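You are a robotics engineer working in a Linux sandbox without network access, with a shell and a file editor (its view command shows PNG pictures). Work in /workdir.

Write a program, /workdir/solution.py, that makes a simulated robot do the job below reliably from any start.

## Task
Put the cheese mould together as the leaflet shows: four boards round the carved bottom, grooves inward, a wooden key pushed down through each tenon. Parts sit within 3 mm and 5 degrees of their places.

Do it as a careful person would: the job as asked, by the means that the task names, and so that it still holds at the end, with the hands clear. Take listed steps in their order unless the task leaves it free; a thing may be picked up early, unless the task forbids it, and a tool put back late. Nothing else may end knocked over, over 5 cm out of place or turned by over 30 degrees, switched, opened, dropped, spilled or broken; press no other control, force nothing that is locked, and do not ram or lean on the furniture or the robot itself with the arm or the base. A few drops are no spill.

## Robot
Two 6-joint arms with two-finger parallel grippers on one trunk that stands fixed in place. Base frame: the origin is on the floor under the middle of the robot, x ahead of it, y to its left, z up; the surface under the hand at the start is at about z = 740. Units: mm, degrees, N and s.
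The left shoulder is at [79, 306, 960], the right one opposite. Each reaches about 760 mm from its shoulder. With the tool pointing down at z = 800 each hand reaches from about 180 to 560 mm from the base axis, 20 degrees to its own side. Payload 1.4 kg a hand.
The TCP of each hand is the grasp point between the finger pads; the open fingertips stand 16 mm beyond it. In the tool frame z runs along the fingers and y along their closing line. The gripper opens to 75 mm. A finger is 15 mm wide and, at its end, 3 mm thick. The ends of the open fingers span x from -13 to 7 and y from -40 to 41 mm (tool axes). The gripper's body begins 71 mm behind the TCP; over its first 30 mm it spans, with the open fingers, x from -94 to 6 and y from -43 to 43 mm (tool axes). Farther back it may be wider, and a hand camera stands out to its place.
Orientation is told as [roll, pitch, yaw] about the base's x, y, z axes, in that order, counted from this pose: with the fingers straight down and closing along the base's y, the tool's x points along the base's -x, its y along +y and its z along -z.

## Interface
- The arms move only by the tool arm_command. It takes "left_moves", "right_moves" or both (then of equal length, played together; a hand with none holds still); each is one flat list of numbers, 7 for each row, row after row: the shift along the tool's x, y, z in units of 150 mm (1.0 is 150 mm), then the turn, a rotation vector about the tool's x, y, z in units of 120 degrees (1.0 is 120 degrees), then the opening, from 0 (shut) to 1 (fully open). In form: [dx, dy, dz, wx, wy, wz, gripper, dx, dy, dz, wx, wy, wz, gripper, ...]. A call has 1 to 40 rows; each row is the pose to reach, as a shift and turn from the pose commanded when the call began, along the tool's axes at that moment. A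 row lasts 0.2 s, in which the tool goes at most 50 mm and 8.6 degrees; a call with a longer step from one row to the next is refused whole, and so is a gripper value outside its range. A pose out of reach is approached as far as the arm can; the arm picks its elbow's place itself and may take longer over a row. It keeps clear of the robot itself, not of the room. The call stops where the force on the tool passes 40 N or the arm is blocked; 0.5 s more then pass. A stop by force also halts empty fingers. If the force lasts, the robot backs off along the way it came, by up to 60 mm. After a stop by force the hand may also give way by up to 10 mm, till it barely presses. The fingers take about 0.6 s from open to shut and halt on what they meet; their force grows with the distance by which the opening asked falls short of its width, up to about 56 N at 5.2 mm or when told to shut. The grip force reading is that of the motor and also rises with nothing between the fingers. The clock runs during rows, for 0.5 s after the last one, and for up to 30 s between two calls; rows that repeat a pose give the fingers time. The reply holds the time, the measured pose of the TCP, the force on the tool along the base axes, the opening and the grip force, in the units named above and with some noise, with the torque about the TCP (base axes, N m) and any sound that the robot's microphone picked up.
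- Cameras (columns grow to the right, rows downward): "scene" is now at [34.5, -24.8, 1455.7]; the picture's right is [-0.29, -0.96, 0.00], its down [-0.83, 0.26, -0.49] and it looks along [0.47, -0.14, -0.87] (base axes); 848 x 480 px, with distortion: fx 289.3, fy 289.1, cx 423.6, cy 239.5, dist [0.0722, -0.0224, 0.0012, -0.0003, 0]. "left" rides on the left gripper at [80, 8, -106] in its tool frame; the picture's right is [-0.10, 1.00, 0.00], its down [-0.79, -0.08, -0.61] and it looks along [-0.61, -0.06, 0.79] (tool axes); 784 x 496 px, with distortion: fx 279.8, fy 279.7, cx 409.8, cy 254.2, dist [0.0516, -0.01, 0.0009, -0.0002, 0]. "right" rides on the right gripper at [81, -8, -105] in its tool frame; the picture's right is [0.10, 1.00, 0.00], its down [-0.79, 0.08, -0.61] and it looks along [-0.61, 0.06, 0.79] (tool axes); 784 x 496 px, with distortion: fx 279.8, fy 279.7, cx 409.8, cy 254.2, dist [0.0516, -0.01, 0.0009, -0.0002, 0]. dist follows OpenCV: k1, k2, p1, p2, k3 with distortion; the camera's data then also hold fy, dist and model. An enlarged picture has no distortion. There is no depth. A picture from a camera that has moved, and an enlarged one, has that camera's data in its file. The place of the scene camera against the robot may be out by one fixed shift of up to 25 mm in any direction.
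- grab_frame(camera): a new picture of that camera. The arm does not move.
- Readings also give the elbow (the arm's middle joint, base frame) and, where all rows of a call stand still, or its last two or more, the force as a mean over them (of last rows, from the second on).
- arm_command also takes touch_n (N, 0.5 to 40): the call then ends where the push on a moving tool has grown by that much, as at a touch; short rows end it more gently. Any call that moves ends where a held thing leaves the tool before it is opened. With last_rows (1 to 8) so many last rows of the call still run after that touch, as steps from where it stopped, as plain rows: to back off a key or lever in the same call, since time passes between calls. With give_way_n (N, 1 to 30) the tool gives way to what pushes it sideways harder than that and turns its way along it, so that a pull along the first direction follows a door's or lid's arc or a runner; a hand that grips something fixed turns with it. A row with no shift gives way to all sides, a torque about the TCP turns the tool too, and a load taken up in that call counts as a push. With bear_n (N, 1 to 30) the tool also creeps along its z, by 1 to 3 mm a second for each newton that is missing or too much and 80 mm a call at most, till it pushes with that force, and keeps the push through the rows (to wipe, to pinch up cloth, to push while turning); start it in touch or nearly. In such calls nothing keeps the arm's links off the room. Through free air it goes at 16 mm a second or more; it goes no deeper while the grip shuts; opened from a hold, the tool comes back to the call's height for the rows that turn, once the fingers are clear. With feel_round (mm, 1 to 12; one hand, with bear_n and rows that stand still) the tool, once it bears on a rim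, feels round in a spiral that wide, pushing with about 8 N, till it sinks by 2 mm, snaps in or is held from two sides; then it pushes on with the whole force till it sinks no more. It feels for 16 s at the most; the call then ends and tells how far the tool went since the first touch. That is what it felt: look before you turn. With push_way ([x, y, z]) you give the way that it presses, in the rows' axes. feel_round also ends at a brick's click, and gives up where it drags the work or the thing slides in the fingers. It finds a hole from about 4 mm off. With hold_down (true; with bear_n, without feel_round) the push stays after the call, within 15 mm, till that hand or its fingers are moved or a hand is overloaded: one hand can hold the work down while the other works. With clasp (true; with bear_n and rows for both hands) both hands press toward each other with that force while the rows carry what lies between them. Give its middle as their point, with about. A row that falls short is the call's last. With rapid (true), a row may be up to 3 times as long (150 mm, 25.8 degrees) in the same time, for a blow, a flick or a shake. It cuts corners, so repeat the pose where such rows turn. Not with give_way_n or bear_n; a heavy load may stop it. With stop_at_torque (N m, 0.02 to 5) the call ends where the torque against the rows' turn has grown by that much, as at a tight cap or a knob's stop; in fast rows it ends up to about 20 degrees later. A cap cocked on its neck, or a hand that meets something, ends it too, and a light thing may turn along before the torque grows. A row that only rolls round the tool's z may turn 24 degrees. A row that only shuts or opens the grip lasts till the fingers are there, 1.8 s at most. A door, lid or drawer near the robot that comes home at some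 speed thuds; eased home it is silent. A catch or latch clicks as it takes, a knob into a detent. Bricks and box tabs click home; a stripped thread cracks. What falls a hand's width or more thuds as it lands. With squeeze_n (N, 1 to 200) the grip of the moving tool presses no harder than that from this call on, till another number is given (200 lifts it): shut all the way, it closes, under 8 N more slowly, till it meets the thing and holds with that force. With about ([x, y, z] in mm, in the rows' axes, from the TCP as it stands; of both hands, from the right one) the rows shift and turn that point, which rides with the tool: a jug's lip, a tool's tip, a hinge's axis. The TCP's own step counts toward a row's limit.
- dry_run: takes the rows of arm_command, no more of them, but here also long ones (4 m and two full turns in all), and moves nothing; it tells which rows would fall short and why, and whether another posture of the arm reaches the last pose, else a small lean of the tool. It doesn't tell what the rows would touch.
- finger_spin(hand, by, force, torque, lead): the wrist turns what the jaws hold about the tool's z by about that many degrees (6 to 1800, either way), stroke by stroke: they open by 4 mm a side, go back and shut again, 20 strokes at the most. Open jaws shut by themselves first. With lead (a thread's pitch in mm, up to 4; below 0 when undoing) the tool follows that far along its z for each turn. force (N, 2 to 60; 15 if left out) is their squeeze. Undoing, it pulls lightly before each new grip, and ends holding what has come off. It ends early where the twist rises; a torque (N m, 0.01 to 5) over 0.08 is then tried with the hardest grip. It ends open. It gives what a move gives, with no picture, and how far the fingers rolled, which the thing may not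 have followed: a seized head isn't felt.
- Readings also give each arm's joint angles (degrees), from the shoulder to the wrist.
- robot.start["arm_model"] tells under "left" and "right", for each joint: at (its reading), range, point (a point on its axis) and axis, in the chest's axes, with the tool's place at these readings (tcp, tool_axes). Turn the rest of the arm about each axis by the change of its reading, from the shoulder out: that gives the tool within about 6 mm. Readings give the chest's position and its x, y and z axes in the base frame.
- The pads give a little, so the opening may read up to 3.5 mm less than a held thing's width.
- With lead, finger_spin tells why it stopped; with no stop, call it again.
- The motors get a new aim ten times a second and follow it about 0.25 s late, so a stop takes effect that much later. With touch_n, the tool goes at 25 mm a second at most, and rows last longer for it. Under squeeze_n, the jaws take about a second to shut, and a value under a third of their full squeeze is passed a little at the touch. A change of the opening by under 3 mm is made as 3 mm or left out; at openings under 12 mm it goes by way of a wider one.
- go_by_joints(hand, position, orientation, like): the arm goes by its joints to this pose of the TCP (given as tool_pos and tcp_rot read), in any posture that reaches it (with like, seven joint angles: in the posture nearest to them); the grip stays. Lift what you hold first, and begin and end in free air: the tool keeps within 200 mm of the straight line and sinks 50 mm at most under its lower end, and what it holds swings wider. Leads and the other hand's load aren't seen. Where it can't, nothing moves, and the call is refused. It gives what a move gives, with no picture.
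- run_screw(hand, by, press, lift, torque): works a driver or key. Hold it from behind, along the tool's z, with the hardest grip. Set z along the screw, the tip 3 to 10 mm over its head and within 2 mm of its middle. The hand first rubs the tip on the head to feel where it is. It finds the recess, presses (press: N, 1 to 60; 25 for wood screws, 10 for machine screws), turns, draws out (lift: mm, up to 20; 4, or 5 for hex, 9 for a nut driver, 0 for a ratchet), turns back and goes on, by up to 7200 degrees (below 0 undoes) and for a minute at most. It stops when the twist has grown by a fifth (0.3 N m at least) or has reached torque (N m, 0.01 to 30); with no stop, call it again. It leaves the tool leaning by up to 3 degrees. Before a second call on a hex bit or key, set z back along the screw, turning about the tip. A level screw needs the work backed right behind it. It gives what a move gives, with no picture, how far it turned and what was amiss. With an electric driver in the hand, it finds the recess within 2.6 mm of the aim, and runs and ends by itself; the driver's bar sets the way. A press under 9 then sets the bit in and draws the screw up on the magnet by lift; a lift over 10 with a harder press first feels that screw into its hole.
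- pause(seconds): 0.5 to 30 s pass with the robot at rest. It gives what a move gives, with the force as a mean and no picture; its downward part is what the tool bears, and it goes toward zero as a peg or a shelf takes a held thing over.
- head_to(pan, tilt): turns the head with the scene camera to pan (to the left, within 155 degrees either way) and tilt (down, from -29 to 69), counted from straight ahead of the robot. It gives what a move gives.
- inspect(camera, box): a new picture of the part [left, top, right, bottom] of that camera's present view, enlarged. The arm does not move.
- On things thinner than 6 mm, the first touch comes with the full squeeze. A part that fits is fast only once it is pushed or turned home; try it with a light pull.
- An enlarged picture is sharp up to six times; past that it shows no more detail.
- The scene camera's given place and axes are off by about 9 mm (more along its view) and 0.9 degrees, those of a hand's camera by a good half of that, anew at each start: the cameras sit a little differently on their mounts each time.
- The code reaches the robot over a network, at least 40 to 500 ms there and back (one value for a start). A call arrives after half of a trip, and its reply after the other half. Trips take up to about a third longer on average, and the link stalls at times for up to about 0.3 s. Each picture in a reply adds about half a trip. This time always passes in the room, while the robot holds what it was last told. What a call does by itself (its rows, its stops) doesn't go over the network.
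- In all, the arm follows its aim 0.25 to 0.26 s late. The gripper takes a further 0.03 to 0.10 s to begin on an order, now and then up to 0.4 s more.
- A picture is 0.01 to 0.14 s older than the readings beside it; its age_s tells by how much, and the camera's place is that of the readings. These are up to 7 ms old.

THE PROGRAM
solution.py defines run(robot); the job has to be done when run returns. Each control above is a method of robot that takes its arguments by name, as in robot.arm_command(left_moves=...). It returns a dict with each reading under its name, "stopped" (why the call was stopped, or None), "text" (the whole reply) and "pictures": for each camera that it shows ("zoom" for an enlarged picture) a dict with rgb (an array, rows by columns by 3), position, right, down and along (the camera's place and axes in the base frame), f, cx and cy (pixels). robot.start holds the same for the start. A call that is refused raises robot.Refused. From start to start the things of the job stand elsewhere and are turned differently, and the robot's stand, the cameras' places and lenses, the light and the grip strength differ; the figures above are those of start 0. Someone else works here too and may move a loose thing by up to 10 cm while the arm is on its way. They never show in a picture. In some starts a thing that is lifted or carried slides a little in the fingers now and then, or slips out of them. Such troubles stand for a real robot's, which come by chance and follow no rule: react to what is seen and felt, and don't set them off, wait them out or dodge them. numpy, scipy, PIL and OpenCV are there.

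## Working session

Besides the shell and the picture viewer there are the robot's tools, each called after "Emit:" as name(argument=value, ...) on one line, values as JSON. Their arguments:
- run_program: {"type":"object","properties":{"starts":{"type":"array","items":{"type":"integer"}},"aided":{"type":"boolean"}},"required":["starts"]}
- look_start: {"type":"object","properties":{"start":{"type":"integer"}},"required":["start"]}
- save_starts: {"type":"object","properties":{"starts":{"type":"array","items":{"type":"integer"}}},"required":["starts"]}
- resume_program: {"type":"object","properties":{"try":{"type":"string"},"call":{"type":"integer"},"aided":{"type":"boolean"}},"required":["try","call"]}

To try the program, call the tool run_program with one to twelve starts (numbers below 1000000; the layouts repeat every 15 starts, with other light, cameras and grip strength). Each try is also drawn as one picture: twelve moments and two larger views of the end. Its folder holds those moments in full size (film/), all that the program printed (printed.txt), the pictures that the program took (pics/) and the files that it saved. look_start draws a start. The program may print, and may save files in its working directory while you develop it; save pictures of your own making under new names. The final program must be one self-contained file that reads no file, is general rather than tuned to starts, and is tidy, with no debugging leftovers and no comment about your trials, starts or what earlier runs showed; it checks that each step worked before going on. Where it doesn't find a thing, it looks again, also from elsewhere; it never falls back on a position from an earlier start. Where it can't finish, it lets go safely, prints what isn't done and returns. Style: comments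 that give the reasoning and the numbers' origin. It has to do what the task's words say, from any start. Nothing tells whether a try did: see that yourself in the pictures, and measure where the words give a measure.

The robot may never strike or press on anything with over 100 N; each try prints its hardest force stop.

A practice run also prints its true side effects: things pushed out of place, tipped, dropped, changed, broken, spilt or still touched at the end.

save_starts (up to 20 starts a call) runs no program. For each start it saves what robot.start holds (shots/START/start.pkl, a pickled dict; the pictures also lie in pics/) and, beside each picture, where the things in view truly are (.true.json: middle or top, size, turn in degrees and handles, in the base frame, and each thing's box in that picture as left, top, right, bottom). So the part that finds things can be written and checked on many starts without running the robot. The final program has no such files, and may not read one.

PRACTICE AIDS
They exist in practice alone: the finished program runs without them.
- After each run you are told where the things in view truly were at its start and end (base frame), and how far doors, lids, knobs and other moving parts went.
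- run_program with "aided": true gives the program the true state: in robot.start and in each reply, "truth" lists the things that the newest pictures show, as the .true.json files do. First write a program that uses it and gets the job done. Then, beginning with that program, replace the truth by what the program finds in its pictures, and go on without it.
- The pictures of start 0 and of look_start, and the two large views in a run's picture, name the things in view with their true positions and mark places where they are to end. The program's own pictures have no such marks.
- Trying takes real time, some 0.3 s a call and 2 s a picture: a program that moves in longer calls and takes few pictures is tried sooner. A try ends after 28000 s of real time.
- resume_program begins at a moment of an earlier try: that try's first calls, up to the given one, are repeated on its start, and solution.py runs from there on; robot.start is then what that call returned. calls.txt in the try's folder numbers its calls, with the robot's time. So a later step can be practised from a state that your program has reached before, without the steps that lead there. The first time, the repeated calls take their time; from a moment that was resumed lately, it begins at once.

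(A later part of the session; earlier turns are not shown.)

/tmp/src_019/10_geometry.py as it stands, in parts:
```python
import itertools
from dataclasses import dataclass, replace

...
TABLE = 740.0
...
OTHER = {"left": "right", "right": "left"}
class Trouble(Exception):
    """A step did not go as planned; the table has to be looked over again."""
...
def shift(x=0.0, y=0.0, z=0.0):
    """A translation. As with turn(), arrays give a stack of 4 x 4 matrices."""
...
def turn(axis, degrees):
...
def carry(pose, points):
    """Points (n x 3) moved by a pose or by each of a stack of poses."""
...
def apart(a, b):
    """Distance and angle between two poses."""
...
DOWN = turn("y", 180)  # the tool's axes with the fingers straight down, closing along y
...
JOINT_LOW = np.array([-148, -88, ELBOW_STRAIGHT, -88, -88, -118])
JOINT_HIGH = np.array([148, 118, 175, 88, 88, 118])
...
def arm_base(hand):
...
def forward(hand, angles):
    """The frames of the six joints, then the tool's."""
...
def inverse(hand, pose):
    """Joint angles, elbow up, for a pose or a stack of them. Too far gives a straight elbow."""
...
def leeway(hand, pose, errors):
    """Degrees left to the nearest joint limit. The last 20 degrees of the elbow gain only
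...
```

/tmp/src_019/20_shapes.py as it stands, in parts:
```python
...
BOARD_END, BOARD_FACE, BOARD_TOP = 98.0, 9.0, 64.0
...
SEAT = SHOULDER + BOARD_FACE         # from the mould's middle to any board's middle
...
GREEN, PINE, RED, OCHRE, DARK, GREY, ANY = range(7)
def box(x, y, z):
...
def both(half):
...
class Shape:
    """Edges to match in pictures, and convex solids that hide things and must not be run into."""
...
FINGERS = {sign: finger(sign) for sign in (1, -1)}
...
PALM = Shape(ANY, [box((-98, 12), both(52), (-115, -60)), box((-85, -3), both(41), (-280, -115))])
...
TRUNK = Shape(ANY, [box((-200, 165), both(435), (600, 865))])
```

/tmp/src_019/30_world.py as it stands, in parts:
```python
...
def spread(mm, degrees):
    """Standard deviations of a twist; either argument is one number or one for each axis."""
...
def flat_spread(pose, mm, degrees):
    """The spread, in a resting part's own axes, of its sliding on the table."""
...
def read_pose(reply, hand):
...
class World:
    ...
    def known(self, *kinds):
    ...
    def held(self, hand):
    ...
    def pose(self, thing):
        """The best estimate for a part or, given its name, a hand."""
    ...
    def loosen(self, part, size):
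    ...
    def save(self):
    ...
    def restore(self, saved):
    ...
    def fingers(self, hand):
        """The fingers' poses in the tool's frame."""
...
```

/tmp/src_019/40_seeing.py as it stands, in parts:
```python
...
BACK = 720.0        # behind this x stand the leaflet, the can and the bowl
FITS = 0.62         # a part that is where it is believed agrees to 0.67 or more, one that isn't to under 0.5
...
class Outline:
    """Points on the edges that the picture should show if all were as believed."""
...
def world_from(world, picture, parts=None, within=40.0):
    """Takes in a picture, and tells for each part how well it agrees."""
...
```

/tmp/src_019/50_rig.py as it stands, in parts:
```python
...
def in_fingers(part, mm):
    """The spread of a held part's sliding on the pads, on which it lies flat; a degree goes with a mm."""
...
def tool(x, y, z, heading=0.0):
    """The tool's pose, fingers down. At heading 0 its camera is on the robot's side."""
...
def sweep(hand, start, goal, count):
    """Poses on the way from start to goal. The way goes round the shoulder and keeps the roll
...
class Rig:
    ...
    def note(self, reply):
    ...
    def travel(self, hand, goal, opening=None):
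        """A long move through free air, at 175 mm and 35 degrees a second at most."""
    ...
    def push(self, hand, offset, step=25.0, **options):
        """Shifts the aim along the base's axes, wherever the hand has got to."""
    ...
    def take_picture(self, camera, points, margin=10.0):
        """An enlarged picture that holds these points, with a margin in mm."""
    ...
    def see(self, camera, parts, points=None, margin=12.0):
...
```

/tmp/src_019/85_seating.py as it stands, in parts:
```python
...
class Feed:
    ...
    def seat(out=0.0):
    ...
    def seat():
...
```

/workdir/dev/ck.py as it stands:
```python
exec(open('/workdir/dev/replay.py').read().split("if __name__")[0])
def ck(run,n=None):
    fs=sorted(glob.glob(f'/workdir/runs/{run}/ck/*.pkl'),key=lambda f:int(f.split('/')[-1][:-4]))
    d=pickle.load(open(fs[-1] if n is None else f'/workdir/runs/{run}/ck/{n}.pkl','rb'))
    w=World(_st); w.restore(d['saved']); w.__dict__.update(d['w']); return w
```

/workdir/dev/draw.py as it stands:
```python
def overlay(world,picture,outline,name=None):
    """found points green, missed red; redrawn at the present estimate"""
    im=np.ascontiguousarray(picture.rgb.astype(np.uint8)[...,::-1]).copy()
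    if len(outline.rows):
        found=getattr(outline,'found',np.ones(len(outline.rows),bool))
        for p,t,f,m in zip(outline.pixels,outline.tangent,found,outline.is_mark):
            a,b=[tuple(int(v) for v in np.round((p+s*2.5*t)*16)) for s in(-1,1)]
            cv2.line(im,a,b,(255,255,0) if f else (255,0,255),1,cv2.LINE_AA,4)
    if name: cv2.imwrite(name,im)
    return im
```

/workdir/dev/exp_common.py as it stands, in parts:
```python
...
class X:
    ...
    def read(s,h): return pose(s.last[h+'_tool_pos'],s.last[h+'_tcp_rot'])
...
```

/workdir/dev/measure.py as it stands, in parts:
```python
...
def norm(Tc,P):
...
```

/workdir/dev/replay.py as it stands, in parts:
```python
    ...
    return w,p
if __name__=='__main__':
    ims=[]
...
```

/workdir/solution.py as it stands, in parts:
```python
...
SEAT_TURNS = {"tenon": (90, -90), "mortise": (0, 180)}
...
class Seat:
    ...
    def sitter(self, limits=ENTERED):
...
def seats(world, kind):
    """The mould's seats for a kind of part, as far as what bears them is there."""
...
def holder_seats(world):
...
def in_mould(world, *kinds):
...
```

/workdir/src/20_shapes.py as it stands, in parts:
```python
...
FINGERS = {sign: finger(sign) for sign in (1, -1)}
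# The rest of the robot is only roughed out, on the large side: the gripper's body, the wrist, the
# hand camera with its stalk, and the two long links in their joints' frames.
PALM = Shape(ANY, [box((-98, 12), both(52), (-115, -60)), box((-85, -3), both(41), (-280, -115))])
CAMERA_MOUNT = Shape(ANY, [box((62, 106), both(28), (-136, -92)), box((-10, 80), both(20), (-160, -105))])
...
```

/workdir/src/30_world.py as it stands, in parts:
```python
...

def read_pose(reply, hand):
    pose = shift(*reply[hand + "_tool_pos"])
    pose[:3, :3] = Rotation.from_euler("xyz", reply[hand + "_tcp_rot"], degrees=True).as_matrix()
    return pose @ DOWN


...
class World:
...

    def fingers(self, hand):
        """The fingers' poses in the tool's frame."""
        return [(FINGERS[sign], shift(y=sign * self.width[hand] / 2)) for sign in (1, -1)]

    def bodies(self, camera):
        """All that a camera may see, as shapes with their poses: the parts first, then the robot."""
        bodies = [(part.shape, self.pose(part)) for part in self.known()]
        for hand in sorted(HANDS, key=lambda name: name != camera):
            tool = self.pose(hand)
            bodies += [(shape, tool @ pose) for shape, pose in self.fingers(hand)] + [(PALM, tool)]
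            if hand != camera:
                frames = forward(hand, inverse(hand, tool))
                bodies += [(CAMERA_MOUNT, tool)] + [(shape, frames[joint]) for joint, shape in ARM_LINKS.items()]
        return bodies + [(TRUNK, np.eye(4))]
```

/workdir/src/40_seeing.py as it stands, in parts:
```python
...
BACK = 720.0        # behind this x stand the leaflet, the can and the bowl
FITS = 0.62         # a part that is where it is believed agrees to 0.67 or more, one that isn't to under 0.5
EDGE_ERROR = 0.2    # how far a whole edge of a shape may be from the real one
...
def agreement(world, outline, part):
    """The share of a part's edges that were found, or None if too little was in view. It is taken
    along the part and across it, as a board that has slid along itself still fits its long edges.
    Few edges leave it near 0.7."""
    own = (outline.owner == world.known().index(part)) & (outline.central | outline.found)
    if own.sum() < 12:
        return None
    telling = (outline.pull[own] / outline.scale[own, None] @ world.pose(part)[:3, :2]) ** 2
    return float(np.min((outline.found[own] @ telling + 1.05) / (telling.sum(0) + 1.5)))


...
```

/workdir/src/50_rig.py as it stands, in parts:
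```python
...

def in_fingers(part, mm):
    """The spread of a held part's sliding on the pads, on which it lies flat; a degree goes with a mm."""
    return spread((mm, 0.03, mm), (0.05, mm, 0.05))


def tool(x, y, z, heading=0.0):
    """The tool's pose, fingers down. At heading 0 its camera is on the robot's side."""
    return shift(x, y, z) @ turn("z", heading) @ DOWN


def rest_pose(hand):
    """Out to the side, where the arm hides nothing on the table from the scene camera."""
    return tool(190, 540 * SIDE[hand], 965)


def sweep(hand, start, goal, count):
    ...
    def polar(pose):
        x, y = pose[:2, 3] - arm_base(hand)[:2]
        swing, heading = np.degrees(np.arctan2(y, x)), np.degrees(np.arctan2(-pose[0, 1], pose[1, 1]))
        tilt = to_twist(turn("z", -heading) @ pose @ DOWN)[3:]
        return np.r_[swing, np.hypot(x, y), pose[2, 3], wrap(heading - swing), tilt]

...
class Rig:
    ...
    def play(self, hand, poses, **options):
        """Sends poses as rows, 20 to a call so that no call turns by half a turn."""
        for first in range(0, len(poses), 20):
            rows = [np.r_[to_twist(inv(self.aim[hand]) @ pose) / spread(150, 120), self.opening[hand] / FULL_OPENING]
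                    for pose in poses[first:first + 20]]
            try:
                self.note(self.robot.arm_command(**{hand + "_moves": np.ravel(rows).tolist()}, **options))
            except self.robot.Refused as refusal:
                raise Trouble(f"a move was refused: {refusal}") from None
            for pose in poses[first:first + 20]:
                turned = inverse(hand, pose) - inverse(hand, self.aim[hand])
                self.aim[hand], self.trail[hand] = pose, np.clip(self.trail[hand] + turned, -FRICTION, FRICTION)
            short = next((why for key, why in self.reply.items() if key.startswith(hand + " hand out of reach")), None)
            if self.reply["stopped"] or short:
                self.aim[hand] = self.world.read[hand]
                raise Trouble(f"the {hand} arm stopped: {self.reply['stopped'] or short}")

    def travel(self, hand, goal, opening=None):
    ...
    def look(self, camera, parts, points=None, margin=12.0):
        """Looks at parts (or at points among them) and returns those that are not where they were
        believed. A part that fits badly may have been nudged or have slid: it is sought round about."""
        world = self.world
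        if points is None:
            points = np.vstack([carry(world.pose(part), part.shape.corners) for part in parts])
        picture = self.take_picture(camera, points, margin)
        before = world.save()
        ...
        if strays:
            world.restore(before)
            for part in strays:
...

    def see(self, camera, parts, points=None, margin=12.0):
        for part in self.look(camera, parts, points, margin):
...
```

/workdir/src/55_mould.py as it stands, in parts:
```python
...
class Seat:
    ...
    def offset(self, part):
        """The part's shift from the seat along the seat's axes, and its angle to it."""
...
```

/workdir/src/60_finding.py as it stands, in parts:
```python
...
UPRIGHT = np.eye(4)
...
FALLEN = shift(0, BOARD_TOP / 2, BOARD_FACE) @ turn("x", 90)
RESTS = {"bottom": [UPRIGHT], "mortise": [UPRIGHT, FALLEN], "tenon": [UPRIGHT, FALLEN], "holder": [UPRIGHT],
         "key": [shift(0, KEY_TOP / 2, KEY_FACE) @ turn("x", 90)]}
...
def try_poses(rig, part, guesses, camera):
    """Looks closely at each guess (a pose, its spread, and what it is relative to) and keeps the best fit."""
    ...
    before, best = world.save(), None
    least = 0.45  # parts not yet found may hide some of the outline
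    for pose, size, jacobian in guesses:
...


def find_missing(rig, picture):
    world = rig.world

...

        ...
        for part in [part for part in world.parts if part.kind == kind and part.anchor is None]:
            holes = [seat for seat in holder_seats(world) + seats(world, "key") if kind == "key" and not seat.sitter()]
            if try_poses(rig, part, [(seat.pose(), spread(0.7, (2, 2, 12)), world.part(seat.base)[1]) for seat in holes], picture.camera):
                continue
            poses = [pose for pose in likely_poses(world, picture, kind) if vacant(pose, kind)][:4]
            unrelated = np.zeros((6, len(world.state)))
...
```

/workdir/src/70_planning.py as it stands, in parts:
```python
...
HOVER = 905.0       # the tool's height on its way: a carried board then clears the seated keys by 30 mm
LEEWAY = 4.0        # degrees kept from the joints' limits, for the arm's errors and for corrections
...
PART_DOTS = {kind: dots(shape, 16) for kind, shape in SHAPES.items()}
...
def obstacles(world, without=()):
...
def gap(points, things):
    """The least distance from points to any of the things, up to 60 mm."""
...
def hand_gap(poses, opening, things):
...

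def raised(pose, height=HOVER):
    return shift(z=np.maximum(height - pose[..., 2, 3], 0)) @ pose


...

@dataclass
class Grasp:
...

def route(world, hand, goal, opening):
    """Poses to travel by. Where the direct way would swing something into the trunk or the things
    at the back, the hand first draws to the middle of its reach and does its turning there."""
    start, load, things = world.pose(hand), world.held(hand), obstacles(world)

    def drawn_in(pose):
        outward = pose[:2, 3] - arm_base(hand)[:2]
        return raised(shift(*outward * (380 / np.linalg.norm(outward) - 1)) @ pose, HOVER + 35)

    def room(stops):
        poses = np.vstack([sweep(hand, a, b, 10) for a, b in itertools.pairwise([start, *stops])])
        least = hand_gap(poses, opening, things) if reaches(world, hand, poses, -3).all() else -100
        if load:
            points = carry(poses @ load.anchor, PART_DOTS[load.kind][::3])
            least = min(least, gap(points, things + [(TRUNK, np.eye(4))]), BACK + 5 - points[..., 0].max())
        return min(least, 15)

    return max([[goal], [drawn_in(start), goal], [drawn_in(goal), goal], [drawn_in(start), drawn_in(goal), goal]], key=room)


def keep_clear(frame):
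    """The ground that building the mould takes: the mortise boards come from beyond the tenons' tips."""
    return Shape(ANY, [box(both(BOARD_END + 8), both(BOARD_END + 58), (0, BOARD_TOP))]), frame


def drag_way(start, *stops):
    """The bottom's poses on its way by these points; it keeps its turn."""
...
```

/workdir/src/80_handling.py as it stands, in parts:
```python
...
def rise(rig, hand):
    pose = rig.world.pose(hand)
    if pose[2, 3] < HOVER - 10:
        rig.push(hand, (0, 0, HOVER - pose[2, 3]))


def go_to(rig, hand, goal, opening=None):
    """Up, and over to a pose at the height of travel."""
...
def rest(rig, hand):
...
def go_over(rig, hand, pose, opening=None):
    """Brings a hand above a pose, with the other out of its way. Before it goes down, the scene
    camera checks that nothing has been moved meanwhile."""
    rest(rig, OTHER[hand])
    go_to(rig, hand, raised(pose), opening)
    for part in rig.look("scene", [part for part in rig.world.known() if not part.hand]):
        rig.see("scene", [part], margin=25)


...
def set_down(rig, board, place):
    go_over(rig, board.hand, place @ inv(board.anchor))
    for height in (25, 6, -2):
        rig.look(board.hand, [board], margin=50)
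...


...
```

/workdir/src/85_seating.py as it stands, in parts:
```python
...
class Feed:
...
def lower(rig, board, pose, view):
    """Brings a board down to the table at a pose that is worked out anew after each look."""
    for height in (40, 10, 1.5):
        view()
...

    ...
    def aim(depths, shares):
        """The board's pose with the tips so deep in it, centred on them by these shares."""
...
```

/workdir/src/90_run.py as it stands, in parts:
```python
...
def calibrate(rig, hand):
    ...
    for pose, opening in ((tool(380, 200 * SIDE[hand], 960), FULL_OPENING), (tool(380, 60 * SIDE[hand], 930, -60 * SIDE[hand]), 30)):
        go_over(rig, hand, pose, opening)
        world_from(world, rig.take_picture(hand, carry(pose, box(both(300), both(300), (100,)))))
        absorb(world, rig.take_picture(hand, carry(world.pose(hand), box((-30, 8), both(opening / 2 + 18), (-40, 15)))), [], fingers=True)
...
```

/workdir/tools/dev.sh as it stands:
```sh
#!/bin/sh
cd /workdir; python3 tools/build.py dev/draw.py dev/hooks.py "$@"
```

View /workdir/pics/s.png

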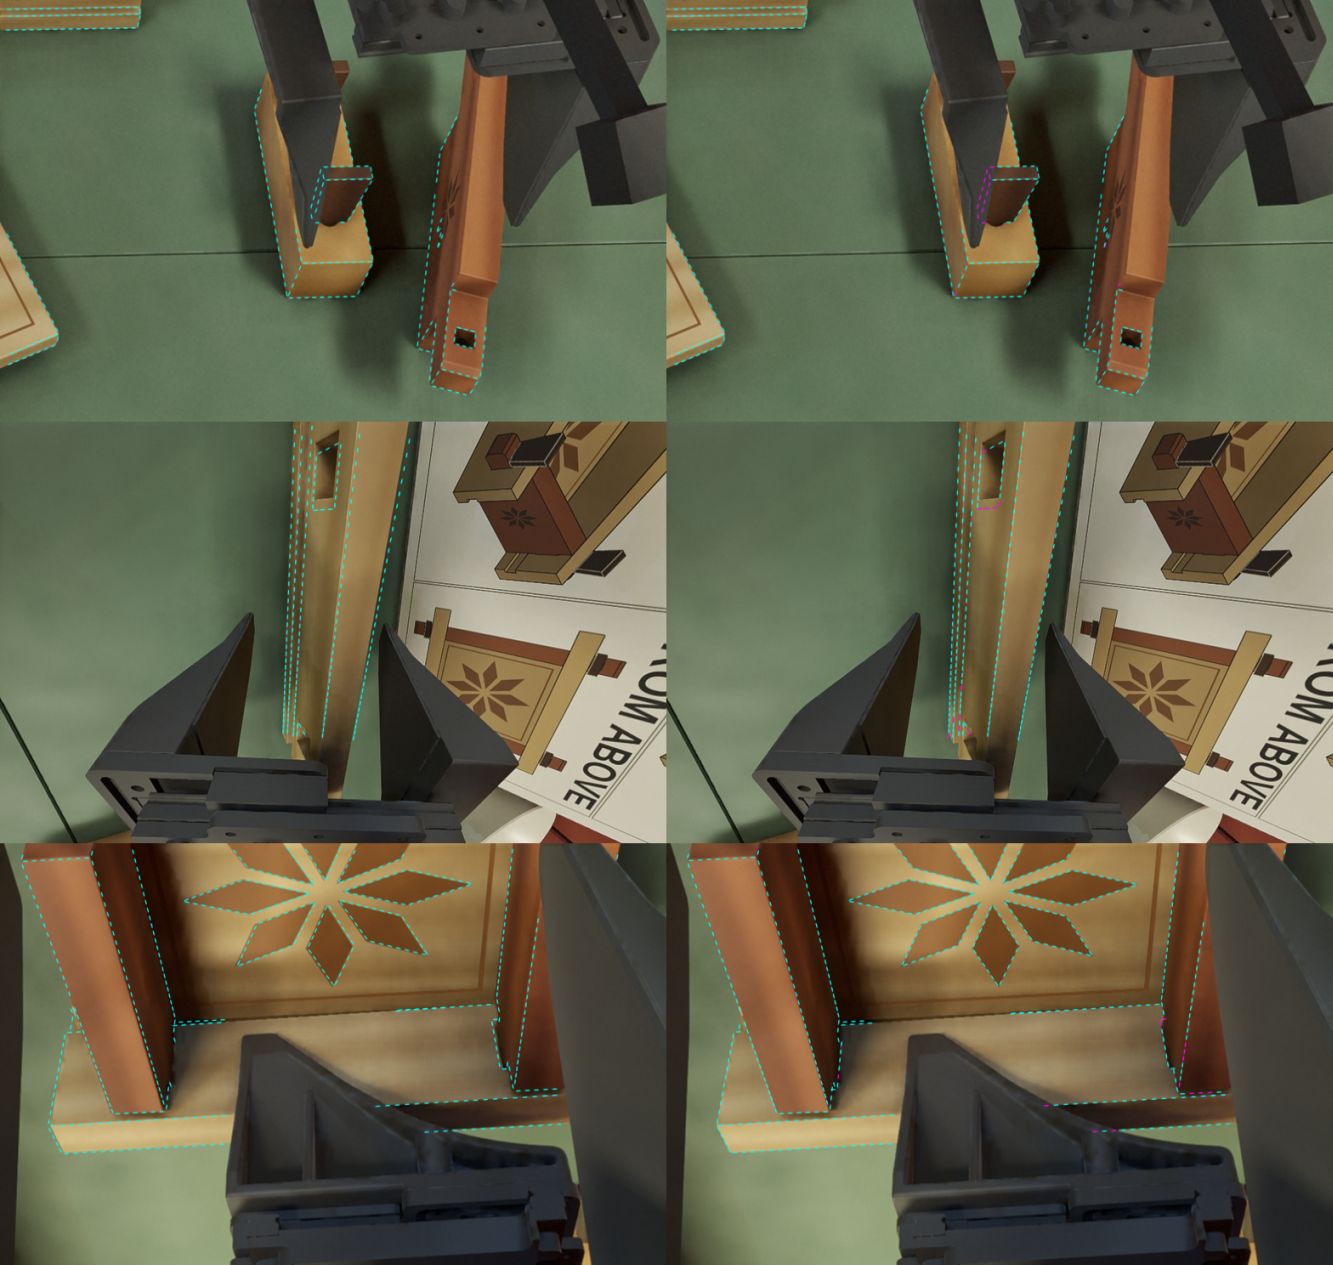

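```bash
cd /workdir; grep -rh "go_by_joints" dev tools runs/*/solution.py 2>/dev/null | head -3; awk '/SEAT_MORTISE_BOARD mortise3/{f=1} /PARK mortise4/{f=0} f' runs/020_start48/log.txt | grep -v "  pic" | grep -B9 -A4 RELEASE | head -15| cut -c1-125
python3 - <<'E'
def sub(f,a,b):
    s=open(f).read(); assert s.count(a)==1,(f,a,s.count(a)); open(f,'w').write(s.replace(a,b))
# --- seeing
sub('src/40_seeing.py',"(outline.found[own] @ telling + 1.05) / (telling.sum(0) + 1.5)","(outline.found[own] @ telling + 2.8) / (telling.sum(0) + 4)")
sub('src/40_seeing.py',"FITS = 0.62         # a part that is where it is believed agrees to 0.67 or more, one that isn't to under 0.5",
"FITS, STRAYED = 0.65, 0.42  # most parts agree by 0.9 if they are where they are believed, and by 0.3 if not")
s=open('src/40_seeing.py').read()
s+='''

def strays_in(world, picture):
    """Takes in a picture and returns the parts that are not where they were believed. One that
    agrees badly may have been nudged or have slid, so it is first sought round about."""
    before, shares = world.save(), world_from(world, picture)
    poor = [part for part, share in shares.items() if share is not None and share < FITS]
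    best = world.save()
    for mm in (2, 6):
        if all(shares[part] >= FITS for part in poor):
            break
        world.restore(before)
        for part in poor:
            world.loosen(part, in_fingers(part, mm) if part.hand else flat_spread(part.anchor, mm, 0.8 * mm))
        again = {part: share or 0 for part, share in world_from(world, picture).items()}
        if sum(again[part] - shares[part] for part in poor) > 0.05:
            shares, best = again, world.save()
    strays = [part for part in poor if shares[part] < STRAYED]
    world.restore(before if strays else best)
    if strays and len(strays) < len(world.known()):
        world_from(world, picture, [part for part in world.known() if part not in strays])
    return strays
'''
open('src/40_seeing.py','w').write(s)
s=open('src/50_rig.py').read()
a=s.index('def in_fingers'); b=s.index('def tool(')
inf=s[a:b]; s=s[:a]+s[b:]
a=s.index('        """Looks at parts (or'); b=s.index('    def see(')
s=s[:a]+'''        """Looks at parts (or at points among them) and returns those that are not where they were believed."""
        if points is None:
            points = np.vstack([carry(self.world.pose(part), part.shape.corners) for part in parts])
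        return [part for part in strays_in(self.world, self.take_picture(camera, points, margin)) if part in parts]

'''+s[b:]
s=s.replace('''                self.aim[hand] = self.world.read[hand]
                raise Trouble(f"the {hand} arm stopped: {self.reply['stopped'] or short}")
''','''                trouble = Trouble(f"the {hand} arm stopped: {self.reply['stopped'] or short}")
                self.regain(hand)
                raise trouble

    def regain(self, hand):
        """After a stop the pose last commanded is unknown, and rows count from it. A move by the
        joints sets it anew: to where the hand is, but clear of the joints' limits."""
        for spare in (4, 8, 16):
            angles = np.clip(inverse(hand, self.world.read[hand]), JOINT_LOW + spare + [0, 0, 8, 0, 0, 0], JOINT_HIGH - spare)
            self.aim[hand] = forward(hand, angles)[-1]
            self.aim[hand][2, 3] = max(self.aim[hand][2, 3], self.world.read[hand][2, 3] + spare / 2)
            turns = Rotation.from_matrix((self.aim[hand] @ DOWN)[:3, :3]).as_euler("xyz", degrees=True)
            with contextlib.suppress(self.robot.Refused):
                return self.note(self.robot.go_by_joints(hand=hand, position=self.aim[hand][:3, 3].tolist(), orientation=turns.tolist(),
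                                                         like=list(self.reply[hand + "_joint angles"])))
        self.aim[hand] = self.world.read[hand]
''')
open('src/50_rig.py','w').write(s)
sub('src/10_geometry.py',"import itertools\n","import contextlib\nimport itertools\n")
sub('src/30_world.py',"def read_pose(",inf+"def read_pose(")
sub('src/30_world.py','''            bodies += [(shape, tool @ pose) for shape, pose in self.fingers(hand)] + [(PALM, tool)]
''','''            fingers = FINGERS if hand == camera else ROUGH_FINGERS
            bodies += [(fingers[sign], tool @ shift(y=sign * self.width[hand] / 2)) for sign in (1, -1)] + [(PALM, tool)]
''')
sub('src/30_world.py','''    def fingers(self, hand):
        """The fingers' poses in the tool's frame."""
        return [(FINGERS[sign], shift(y=sign * self.width[hand] / 2)) for sign in (1, -1)]

''','')
sub('src/20_shapes.py','''# The rest of the robot is only roughed out, on the large side: the gripper's body, the wrist, the
# hand camera with its stalk, and the two long links in their joints' frames.
''','''# The rest of the robot is only roughed out, on the large side: the fingers as other cameras see
# them, the gripper's body, the wrist, the hand camera with its stalk, and the two long links in
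# their joints' frames.
ROUGH_FINGERS = {sign: Shape(ANY, [(solid[:, None] + box(both(3), both(1), both(3))).reshape(-1, 3) for solid in shape.solids])
                 for sign, shape in FINGERS.items()}
''')
# --- planning
s=open('src/70_planning.py').read()
a=s.index('def raised('); b=s.index('@dataclass')
s=s[:a]+'''def spare_angle(world, hand, poses):
    """The leeway at true poses. The arm's own errors count: a pose must be in reach as the arm reads it."""
    return leeway(hand, poses, np.degrees(world.state[world.slots[hand, "zeros"]]))


def reaches(world, hand, poses, spare=LEEWAY):
    """Whether the hand can be at these poses and go straight up from them, clear of the boards."""
    above = shift(z=np.clip(HOVER - poses[..., 2, 3], 0, 50)) @ poses
    return np.minimum(spare_angle(world, hand, poses), spare_angle(world, hand, above)) > spare


def overhead(world, hand, pose):
    """A pose raised to the height of travel, and drawn towards the shoulder as far as reach requires."""
    inward = arm_base(hand)[:2] - pose[:2, 3]
    options = shift(*np.outer(inward / np.linalg.norm(inward), np.arange(0, 81, 8)), max(HOVER - pose[2, 3], 0)) @ pose
    return options[np.argmax(np.minimum(spare_angle(world, hand, options), LEEWAY))]


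'''+s[b:]
a=s.index('def route('); b=s.index('def keep_clear')
s=s[:a]+'''def route(world, hand, goal, opening):
    """Poses to travel by. Where the direct way would swing something into the trunk or the things
    at the back, or run a joint to its end, the hand first draws to the middle of its reach and
    does its turning there."""
    start, load, things = world.pose(hand), world.held(hand), obstacles(world)

    def drawn_in(pose, upright):
        outward = pose[:2, 3] - arm_base(hand)[:2]
        x, y = arm_base(hand)[:2] + outward * 380 / np.linalg.norm(outward)
        level = tool(x, y, HOVER + 25, heading_of(pose))
        return level if upright else shift(*level[:3, 3] - pose[:3, 3]) @ pose

    def room(stops):
        poses = np.vstack([sweep(hand, a, b, 14) for a, b in itertools.pairwise([start, *stops])])
        least = min(hand_gap(poses, opening, things), 15 + 30 * (spare_angle(world, hand, poses[:-1]).min() - 1.5))
        if load:
            points = carry(poses @ load.anchor, PART_DOTS[load.kind][::3])
            least = min(least, gap(points, things + [(TRUNK, np.eye(4))]), BACK + 5 - points[..., 0].max())
        return min(least, 15)

    options = [[goal]] + [[drawn_in(pose, upright) for pose in poses] + [goal]
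                          for poses in ([start], [goal], [start, goal]) for upright in (False, True)]
    return next((stops for stops in options if room(stops) == 15), None) or max(options, key=room)


'''+s[b:]
open('src/70_planning.py','w').write(s)
sub('src/50_rig.py',"swing, heading = np.degrees(np.arctan2(y, x)), np.degrees(np.arctan2(-pose[0, 1], pose[1, 1]))","swing, heading = np.degrees(np.arctan2(y, x)), heading_of(pose)")
sub('src/50_rig.py','def rest_pose(','''def heading_of(pose):
    return np.degrees(np.arctan2(-pose[0, 1], pose[1, 1]))


def rest_pose(''')
sub('src/80_handling.py','''    pose = rig.world.pose(hand)
    if pose[2, 3] < HOVER - 10:
        rig.push(hand, (0, 0, HOVER - pose[2, 3]))
''','''    """Straight up till the fingers are clear of the boards, then on to the height of travel."""
    if (low := TABLE + BOARD_TOP + 22 - rig.world.pose(hand)[2, 3]) > 5:
        rig.push(hand, (0, 0, low))
    if rig.world.pose(hand)[2, 3] < HOVER - 10:
        rig.push(hand, (overhead(rig.world, hand, rig.world.pose(hand)) - rig.world.pose(hand))[:3, 3])
''')
sub('src/80_handling.py',"go_to(rig, hand, raised(pose), opening)","go_to(rig, hand, overhead(rig.world, hand, pose), opening)")
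sub('src/80_handling.py',"for height in (25, 6, -2):","for height in (50, 8, -2):")
sub('src/85_seating.py',"for height in (40, 10, 1.5):","for height in (48, 10, 1.5):")
sub('src/90_run.py','''        go_over(rig, hand, pose, opening)
        world_from''','''        rest(rig, OTHER[hand])
        go_to(rig, hand, pose, opening)
        world_from''')
# --- finding
sub('src/60_finding.py','''            holes = [seat for seat in holder_seats(world) + seats(world, "key") if kind == "key" and not seat.sitter()]
            if try_poses(rig, part, [(seat.pose(), spread(0.7, (2, 2, 12)), world.part(seat.base)[1]) for seat in holes], picture.camera):
                continue
''','''            if try_poses(rig, part, fitted_places(world, kind), picture.camera):
                continue
''')
sub('src/60_finding.py','def find_missing(','''def fitted_places(world, kind):
    """Guesses for a part that the others may half hide: a key in a hole, the bottom between two
    tenon boards, a board in a mould that has been begun."""
    if kind == "key":
        holes = [seat for seat in holder_seats(world) + seats(world, kind) if not seat.sitter()]
        return [(seat.pose(), spread(0.7, (2, 2, 12)), world.part(seat.base)[1]) for seat in holes]
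    if kind == "bottom":
        return [(world.pose(a) @ shift(y=SEAT), flat_spread(UPRIGHT, 4, 2), world.part(a)[1])
                for a, b in itertools.combinations(world.known("tenon"), 2) if apart(world.pose(a), world.pose(b))[0] < 2 * SEAT + 15]
    begun = kind in SEAT_TURNS and in_mould(world, *SEAT_TURNS)
    return [(seat.pose(), flat_spread(UPRIGHT, 8, 3), world.part(seat.base)[1]) for seat in seats(world, kind) if not seat.sitter()] if begun else []


def find_missing(''')
sub('src/60_finding.py','''RESTS = {"bottom": [UPRIGHT], "mortise": [UPRIGHT, FALLEN], "tenon": [UPRIGHT, FALLEN], "holder": [UPRIGHT],''','''RESTS = {"bottom": [UPRIGHT], "mortise": [UPRIGHT, FALLEN], "tenon": [UPRIGHT, FALLEN], "holder": [UPRIGHT],''')
sub('src/60_finding.py',"least = 0.45 ","least = 0.5 ")
E
cat > dev/t_stray.py <<'E'
exec(open('/workdir/dev/replay.py').read().split("if __name__")[0])
rng=np.random.default_rng(0); k=int(sys.argv[1])
files=sorted(glob.glob('/workdir/runs/020_start4[568]/dump/*.pkl')+glob.glob('/workdir/runs/020_start5[14]/dump/*.pkl'))
files=files[k::8]+[f for f in files if k and any(x in f for x in('54/dump/168','46/dump/127'))]
res=[]
for f in files:
    run,n=f.split('/')[3],f[-7:-4]; w,p=load(run,n); s0=w.save(); st=strays_in(w,p)
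    if st: print('FALSE',run,n,[q.kind for q in st])
    o=Outline(w,p,w.known(),False); vis=[q for i,q in enumerate(w.known()) if (o.owner==i).sum()>60 and not q.hand]
    if not vis: continue
    q=vis[rng.integers(len(vis))]; true=w.pose(q); w.restore(s0); d=rng.uniform(20,80); a=rng.uniform(0,360)
    q.anchor=q.anchor@turn('z',a)@shift(d)@turn('z',-a+rng.normal()*5)
    o=Outline(w,p,w.known(),False)
    if (o.owner==w.known().index(q)).sum()<40: continue
    res.append(q in strays_in(w,p) or apart(true,w.pose(q))[0]<4)
print(len(files),'caught',np.mean(res),len(res))
E
export OMP_NUM_THREADS=1; time (python3 dev/t_stray.py 0 & python3 dev/t_stray.py 1; wait)
```

```text
  >> mortise [13.9 14.8] [-0.7 -26.5 -0.2][-0.2 -0.1 0.3] [-0.4  0.3]
  mv left 5 t283 [335.0 81.5 783.6] lag [-0.3 5.4 0.7] F [1.7 0.6 -0.8] w 17.5  
  >> mortise [25.7 26.5] [-0.8 -14.5 -0.3][-0.1 0.0 0.3] [-0.3  0.2]
  mv left 5 t286 [334.2 68.8 783.2] lag [-0.4 5.3 0.4] F [-2.3 1.6 -0.8] w 17.5  
  >> mortise [38.7 37.5] [-1.1 -3.0 -0.3][-0.3 -0.2 -0.2] [0.1 0.6]
  mv left 2 t287 [334.1 65.5 782.8] lag [-0.6 5.0 0.2] F [-2.6 3.6 1.4] w 17.5  
  >> home [1.6 0.8] [0.0 0.0 0.0][0.0 0.0 0.0] [array([39.7, 39.6])]
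  mv left 2 t289 [334.0 65.1 783.0] lag [-0.4 7.4 0.3] F [-4.1 4.1 1.4] w 17.5  
  >> home [2.2 2. ] [0.0 0.0 0.0][0.0 0.0 0.0] [array([39.9, 39.5])]
RELEASE mortise3@[359.4 63.8 739.7]
  mv left 1 t291 [334.4 65.3 783.2] lag [0.1 4.2 0.6] F [-0.6 1.3 0.7] w 17.5  
  mv left 2 t292 [335.1 63.6 782.9] lag [0.9 2.6 0.3] F [1.1 -0.8 0.1] w 37.4  
  mv left 4 t294 [332.1 67.2 829.6] lag [-1.8 2.5 -3.4] F [1.2 -1.6 -1.7] w 37.4  
SEAT_MORTISE_BOARD mortise3@[360.4 64.0 739.9] [359.5 64.7 740.0]
  mv right 15 t347 [347.7 -132.2 906.6] lag [1.6 2.6 1.6] F [4.1 1.5 1.1] w 74.5  
142 caught 0.890625 128
141 caught 0.9147286821705426 129
real	1m3.625s
user	2m5.624s
sys	0m0.426s
```

```bash
cd /workdir; awk '/RELEASE mortise3@\[359/{f=1} /TAKE mortise3@\[360/{f=0} f' runs/020_start48/log.txt | grep "pic.*m3" | cut -c1-125; python3 - <<'E'
exec(open('/workdir/dev/ck.py').read())
import re
L=open('runs/020_start48/log.txt').read(); L=L[L.index('RELEASE mortise3@[359'):L.index('TAKE mortise3@[360')]
for n in sorted(set(map(int,re.findall(r'pic (\d+) .*m3',L)))):
    w,p=load('020_start48',n); a=seats(w,'mortise')[1].offset(w.parts[3]); strays_in(w,p); print(n,a,seats(w,'mortise')[1].offset(w.parts[3]))
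E
```

```text
  pic 134 left b0:0.99 t1:0.95 t2:0.96 m3:0.98
  pic 135 scene b0:0.99 t1:0.98 t2:0.89 m3:0.96 m4:0.93 h5:0.89 h6:0.95 k7:0.86 k8:0.96 k9:0.94 k10:0.93
  pic 140 scene b0:0.99 t1:0.98 t2:0.89 m3:0.96 m4:0.96 h5:0.96 h6:0.95 k9:0.94 k10:0.93
  pic 141 right b0:0.84 t1:0.83 t2:0.81 m3:0.77 m4:0.98 h5:0.82 k8:0.92
  pic 142 right b0:0.66 t1:0.71 t2:0.75 m3:0.61 m4:0.98 h5:0.97 k7:0.95 k8:0.85
  pic 142 right b0:0.63 t1:0.71 t2:0.77 m3:0.55 m4:0.98 h5:0.97 k7:0.95 k8:0.85
  pic 143 right b0:0.70 t1:0.74 t2:0.80 m3:0.58 m4:0.98 h5:0.98 k7:0.91
  pic 143 right b0:0.70 t1:0.74 t2:0.80 m3:0.59 m4:0.98 h5:0.98 k7:0.91
134 [-1.31  0.1   0.    0.04] [-1.05  0.15  0.    0.06]
135 [-1.05  0.15  0.    0.06] [-1.01  0.18  0.    0.06]
140 [-1.01  0.18  0.    0.06] [-1.    0.18  0.    0.06]
141 [-1.    0.18  0.    0.06] [-1.01  0.18  0.    0.06]
142 [-1.01  0.18  0.    0.06] [-1.    0.18  0.    0.06]
143 [-0.84 -0.24  0.    1.05] [-0.8  -0.93  0.    2.43]
```

```bash
cd /workdir; python3 - <<'E'
def sub(f,a,b):
    s=open(f).read(); assert s.count(a)==1,(f,a,s.count(a)); open(f,'w').write(s.replace(a,b))
sub('src/40_seeing.py','''def strays_in(world, picture):
    """Takes in a picture and returns the parts that are''','''def strays_in(world, picture, parts):
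    """Takes in a picture and returns those of the parts that are''')
sub('src/40_seeing.py','''not where they were believed. One that
    agrees badly may''','''not where they were believed.
    One that agrees badly may''')
sub('src/40_seeing.py',"poor = [part for part, share in shares.items() if share is not None and share < FITS]","poor = [part for part in parts if shares[part] is not None and shares[part] < FITS]")
sub('src/50_rig.py',"return [part for part in strays_in(self.world, self.take_picture(camera, points, margin)) if part in parts]","return strays_in(self.world, self.take_picture(camera, points, margin), parts)")
E
tools/dev.sh; cat > tools/steps.sh <<'E'
#!/bin/sh
# steps.sh RUN: the main steps of each start
for d in /workdir/runs/$1*; do echo "== $(basename $d)"; grep -E "^(TAKE|DRAG|SPIN|SEAT|TROUBLE|UNLOAD|SET_DOWN|STAND)" $d/log.txt | sed -E 's/@\[[^]]*\]//; s/ \[.*//; s/_(TENON|MORTISE)_BOARD|_KEY//; s/(SEAT|SET_DOWN) .*/\1/; s/TAKE //; s/ o[0-9]+$//; s/(t)enon|(m)ortise|(k)ey/\1\2\3/; s/left/L/; s/right/R/' | cut -c1-70 | tr '\n' ';'; echo; done
E
chmod +x tools/steps.sh
```

```text
1975 lines
```

Emit:
run_program(starts=[63,65,69,67,68,70,71,72])

```text
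start 63: the program ran to its end; ended at 697 s after 515 calls; force stops 0; side effects: none; picture: runs/021_start63/film.png
truly, at the start (base frame, mm): carved mould bottom middle [478.0, -124.0, 751.0], turned 144.0 degrees; tenon board middle [607.0, -182.0, 772.0], turned -100.0 degrees; mortise board middle [520.0, 27.0, 772.0], turned 179.0 degrees; tenon board middle [406.0, -319.0, 772.0], turned -155.0 degrees; mortise board middle [535.0, -441.0, 772.0], turned -171.0 degrees; wooden key middle [502.0, 95.0, 773.0], turned -90.0 degrees; wooden key middle [562.0, 95.0, 773.0], turned -90.0 degrees; wooden key middle [502.0, -495.0, 773.0], turned -90.0 degrees; wooden key middle [562.0, -495.0, 773.0], turned -90.0 degrees
truly, at the end (base frame, mm): carved mould bottom middle [343.0, -15.0, 751.0], turned 176.0 degrees; tenon board middle [410.0, -19.0, 772.0], turned 86.0 degrees; mortise board middle [347.0, 52.0, 772.0], turned 176.0 degrees; tenon board middle [277.0, -10.0, 772.0], turned -94.0 degrees; mortise board middle [339.0, -82.0, 772.0], turned -4.0 degrees; wooden key middle [416.0, 62.0, 794.0], turned 176.0 degrees; wooden key middle [281.0, 71.0, 794.0], turned 176.0 degrees; wooden key middle [405.0, -100.0, 794.0], turned 176.0 degrees; wooden key middle [271.0, -91.0, 794.0], turned 176.0 degrees
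The mould is together.
real 1180 s, 250 pictures

start 65: the program ran to its end; ended at 408 s after 351 calls; force stops 0; side effects: none; picture: runs/021_start65/film.png
truly, at the start (base frame, mm): carved mould bottom middle [468.0, -47.0, 751.0], turned 16.0 degrees; tenon board middle [594.0, 119.0, 772.0], turned -19.0 degrees; mortise board middle [374.0, 128.0, 772.0], turned -175.0 degrees; tenon board middle [335.0, 64.0, 772.0], turned -175.0 degrees; mortise board middle [668.0, -200.0, 772.0], turned 94.0 degrees; wooden key middle [452.0, 245.0, 773.0], turned -90.0 degrees; wooden key middle [512.0, 245.0, 773.0], turned -90.0 degrees; wooden key middle [452.0, -345.0, 773.0], turned -90.0 degrees
truly, at the end (base frame, mm): carved mould bottom middle [371.0, 6.0, 751.0], turned 3.0 degrees; tenon board middle [438.0, 9.0, 772.0], turned 93.0 degrees; mortise board middle [368.0, 72.0, 772.0], turned -177.0 degrees; tenon board middle [304.0, 1.0, 772.0], turned -87.0 degrees; mortise board middle [668.0, -200.0, 772.0], turned 94.0 degrees; wooden key middle [452.0, 245.0, 773.0], turned -90.0 degrees; wooden key middle [512.0, 245.0, 773.0], turned -90.0 degrees; wooden key middle [452.0, -345.0, 773.0], turned -90.0 degrees; wooden key middle [512.0, -345.0, 773.0], turned -90.0 degrees; leaflet middle [836.0, -85.0, 873.0], turned -88.0 degrees; curd bowl middle [825.0, -480.0, 781.0], turned -90.0 degrees
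in take pic 135: Looking again: a key is not where it was.
in take pic 148: Looking again: a key is not where it was.
in take pic 161: Looking again: a key is not where it was.
in take pic 174: Looking again: a key is not where it was.
in take pic 187: Looking again: a key is not where it was.
Not in place: 1 of the mortise boards, 4 of the keys
real 693 s, 187 pictures

start 69: the program ran to its end; ended at 603 s after 516 calls; force stops 0; side effects: none; picture: runs/021_start69/film.png
truly, at the start (base frame, mm): carved mould bottom middle [482.0, -24.0, 751.0], turned -68.0 degrees; tenon board middle [343.0, 264.0, 772.0], turned 73.0 degrees; mortise board middle [507.0, 148.0, 772.0], turned -8.0 degrees; tenon board middle [501.0, -315.0, 772.0], turned 162.0 degrees; mortise board middle [651.0, -72.0, 772.0], turned 90.0 degrees; wooden key middle [502.0, 345.0, 773.0], turned -90.0 degrees; wooden key middle [562.0, 345.0, 773.0], turned -90.0 degrees; wooden key middle [502.0, -245.0, 773.0], turned -90.0 degrees; wooden key middle [562.0, -245.0, 773.0], turned -90.0 degrees
truly, at the end (base frame, mm): carved mould bottom middle [373.0, -14.0, 751.0], turned -88.0 degrees; tenon board middle [440.0, -11.0, 772.0], turned 91.0 degrees; mortise board middle [372.0, 54.0, 772.0], turned -178.0 degrees; tenon board middle [306.0, -16.0, 772.0], turned -89.0 degrees; mortise board middle [374.0, -80.0, 772.0], turned 2.0 degrees; wooden key middle [439.0, 70.0, 794.0], turned -179.0 degrees; wooden key middle [304.0, 65.0, 794.0], turned -179.0 degrees; wooden key middle [441.0, -92.0, 794.0], turned -179.0 degrees; wooden key middle [306.0, -97.0, 794.0], turned -179.0 degrees
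The mould is together.
real 1043 s, 240 pictures

start 67: the program ran to its end; ended at 456 s after 490 calls; force stops 0; side effects: none; picture: runs/021_start67/film.png
truly, at the start (base frame, mm): carved mould bottom middle [355.0, -2.0, 751.0], turned -45.0 degrees; tenon board middle [565.0, 137.0, 772.0], turned 110.0 degrees; mortise board middle [323.0, 199.0, 772.0], turned 49.0 degrees; tenon board middle [519.0, -90.0, 772.0], turned -123.0 degrees; mortise board middle [644.0, -300.0, 772.0], turned -70.0 degrees; wooden key middle [452.0, 295.0, 773.0], turned -90.0 degrees; wooden key middle [512.0, 295.0, 773.0], turned -90.0 degrees; wooden key middle [452.0, -295.0, 773.0], turned -90.0 degrees; wooden key middle [512.0, -295.0, 773.0], turned -90.0 degrees
truly, at the end (base frame, mm): carved mould bottom middle [345.0, 29.0, 751.0], turned -5.0 degrees; tenon board middle [413.0, 25.0, 772.0], turned 85.0 degrees; mortise board middle [351.0, 97.0, 772.0], turned 175.0 degrees; tenon board middle [279.0, 36.0, 772.0], turned -94.0 degrees; mortise board middle [340.0, -37.0, 772.0], turned -5.0 degrees; wooden key middle [419.0, 106.0, 794.0], turned 176.0 degrees; wooden key middle [285.0, 117.0, 794.0], turned 176.0 degrees; wooden key middle [406.0, -56.0, 794.0], turned 176.0 degrees; wooden key middle [272.0, -45.0, 794.0], turned 176.0 degrees
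in spin pic 46: Looking again: a bottom is not where it was.
The mould is together.
real 890 s, 239 pictures

start 68: the program ran to its end; ended at 724 s after 513 calls; force stops 0; side effects: none; picture: runs/021_start68/film.png
truly, at the start (base frame, mm): carved mould bottom middle [552.0, 62.0, 751.0], turned 173.0 degrees; tenon board middle [630.0, 267.0, 772.0], turned -98.0 degrees; mortise board middle [458.0, 194.0, 772.0], turned -18.0 degrees; tenon board middle [570.0, -79.0, 772.0], turned 14.0 degrees; mortise board middle [467.0, -298.0, 772.0], turned 90.0 degrees; wooden key middle [502.0, 345.0, 773.0], turned -90.0 degrees; wooden key middle [562.0, 345.0, 773.0], turned -90.0 degrees; wooden key middle [502.0, -245.0, 773.0], turned -90.0 degrees; wooden key middle [562.0, -245.0, 773.0], turned -90.0 degrees
truly, at the end (base frame, mm): carved mould bottom middle [360.0, -6.0, 751.0], turned 177.0 degrees; tenon board middle [293.0, -4.0, 772.0], turned -92.0 degrees; mortise board middle [363.0, 60.0, 772.0], turned 177.0 degrees; tenon board middle [427.0, -10.0, 772.0], turned 87.0 degrees; mortise board middle [357.0, -74.0, 772.0], turned -3.0 degrees; wooden key middle [431.0, 71.0, 794.0], turned 177.0 degrees; wooden key middle [296.0, 77.0, 794.0], turned 177.0 degrees; wooden key middle [289.0, -85.0, 794.0], turned -2.0 degrees; wooden key middle [423.0, -91.0, 794.0], turned -2.0 degrees
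The mould is together.
real 1215 s, 246 pictures

start 70: the program ran to its end; ended at 534 s after 573 calls; force stops 0; side effects: none; picture: runs/021_start70/film.png
truly, at the start (base frame, mm): carved mould bottom middle [396.0, 53.0, 751.0], turned 32.0 degrees; tenon board middle [596.0, 188.0, 772.0], turned -170.0 degrees; mortise board middle [353.0, 318.0, 772.0], turned 76.0 degrees; tenon board middle [607.0, 47.0, 772.0], turned -5.0 degrees; mortise board middle [488.0, -211.0, 772.0], turned -165.0 degrees; wooden key middle [502.0, 295.0, 773.0], turned -90.0 degrees; wooden key middle [562.0, 295.0, 773.0], turned -90.0 degrees; wooden key middle [502.0, -295.0, 773.0], turned -90.0 degrees; wooden key middle [562.0, -295.0, 773.0], turned -90.0 degrees
truly, at the end (base frame, mm): carved mould bottom middle [350.0, 9.0, 751.0], turned 2.0 degrees; tenon board middle [416.0, 12.0, 772.0], turned 92.0 degrees; mortise board middle [346.0, 77.0, 772.0], turned -178.0 degrees; tenon board middle [282.0, 8.0, 772.0], turned -89.0 degrees; mortise board middle [351.0, -58.0, 772.0], turned 2.0 degrees; wooden key middle [414.0, 93.0, 794.0], turned -178.0 degrees; wooden key middle [280.0, 89.0, 794.0], turned -178.0 degrees; wooden key middle [419.0, -70.0, 794.0], turned -178.0 degrees; wooden key middle [284.0, -73.0, 794.0], turned -177.0 degrees
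in seat_key pic 232: Looking again: a key would not go into its hole.
The mould is together.
real 1040 s, 280 pictures

start 71: the program ran to its end; ended at 806 s after 644 calls; force stops 1, the hardest at 41 N; side effects: none; picture: runs/021_start71/film.png
truly, at the start (base frame, mm): carved mould bottom middle [362.0, 152.0, 751.0], turned -48.0 degrees; tenon board middle [574.0, 236.0, 772.0], turned 127.0 degrees; mortise board middle [540.0, 512.0, 772.0], turned -3.0 degrees; tenon board middle [405.0, 7.0, 772.0], turned 160.0 degrees; mortise board middle [585.0, -122.0, 772.0], turned 70.0 degrees; wooden key middle [452.0, 445.0, 773.0], turned -90.0 degrees; wooden key middle [512.0, 445.0, 773.0], turned -90.0 degrees; wooden key middle [452.0, -145.0, 773.0], turned -90.0 degrees; wooden key middle [512.0, -145.0, 773.0], turned -90.0 degrees
truly, at the end (base frame, mm): carved mould bottom middle [353.0, 40.0, 751.0], turned -87.0 degrees; tenon board middle [420.0, 43.0, 772.0], turned 94.0 degrees; mortise board middle [348.0, 107.0, 772.0], turned -178.0 degrees; tenon board middle [286.0, 37.0, 772.0], turned -86.0 degrees; mortise board middle [357.0, -28.0, 772.0], turned 2.0 degrees; wooden key middle [414.0, 124.0, 794.0], turned -175.0 degrees; wooden key middle [280.0, 119.0, 794.0], turned -176.0 degrees; wooden key middle [425.0, -38.0, 794.0], turned -178.0 degrees; wooden key middle [291.0, -44.0, 794.0], turned -178.0 degrees
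in seat_key pic 183: Looking again: the left arm stopped: stopped in row 3 (left hand): the force on the tool passed its limit at 41 N (the readings are from after the stop); the commanded pose is now the measured one.
in seat_key pic 239: Looking again: a key would not go into its hole.
in seat_key pic 272: Looking again: a key would not go into its hole.
The mould is together.
real 1449 s, 322 pictures

start 72: the program ran to its end; ended at 71 s after 104 calls; force stops 0; side effects: none; picture: runs/021_start72/film.png
truly, at the start (base frame, mm): carved mould bottom middle [645.0, -39.0, 751.0], turned 97.0 degrees; tenon board middle [515.0, 264.0, 772.0], turned 6.0 degrees; mortise board middle [320.0, 291.0, 772.0], turned 76.0 degrees; tenon board middle [558.0, -313.0, 772.0], turned -11.0 degrees; mortise board middle [323.0, 59.0, 772.0], turned -166.0 degrees; wooden key middle [502.0, 395.0, 773.0], turned -90.0 degrees; wooden key middle [562.0, 395.0, 773.0], turned -90.0 degrees; wooden key middle [502.0, -195.0, 773.0], turned -90.0 degrees; wooden key middle [562.0, -195.0, 773.0], turned -90.0 degrees
truly, at the end (base frame, mm): carved mould bottom middle [645.0, -39.0, 751.0], turned 97.0 degrees; tenon board middle [515.0, 264.0, 772.0], turned 6.0 degrees; mortise board middle [320.0, 291.0, 772.0], turned 76.0 degrees; tenon board middle [558.0, -313.0, 772.0], turned -11.0 degrees; mortise board middle [260.0, -301.0, 772.0], turned -76.0 degrees; wooden key middle [502.0, 395.0, 773.0], turned -90.0 degrees; wooden key middle [562.0, 395.0, 773.0], turned -90.0 degrees; wooden key middle [502.0, -195.0, 773.0], turned -90.0 degrees; wooden key middle [562.0, -195.0, 773.0], turned -90.0 degrees
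in drag pic 35: Looking again: no way to move the bottom.
in drag pic 46: Looking again: no way to move the bottom.
in drag pic 57: Looking again: no way to move the bottom.
in drag pic 68: Looking again: no way to move the bottom.
in drag pic 79: Looking again: no way to move the bottom.
Not in place: 2 of the tenon boards, 2 of the mortise boards, 4 of the keys
real 168 s, 79 pictures
```

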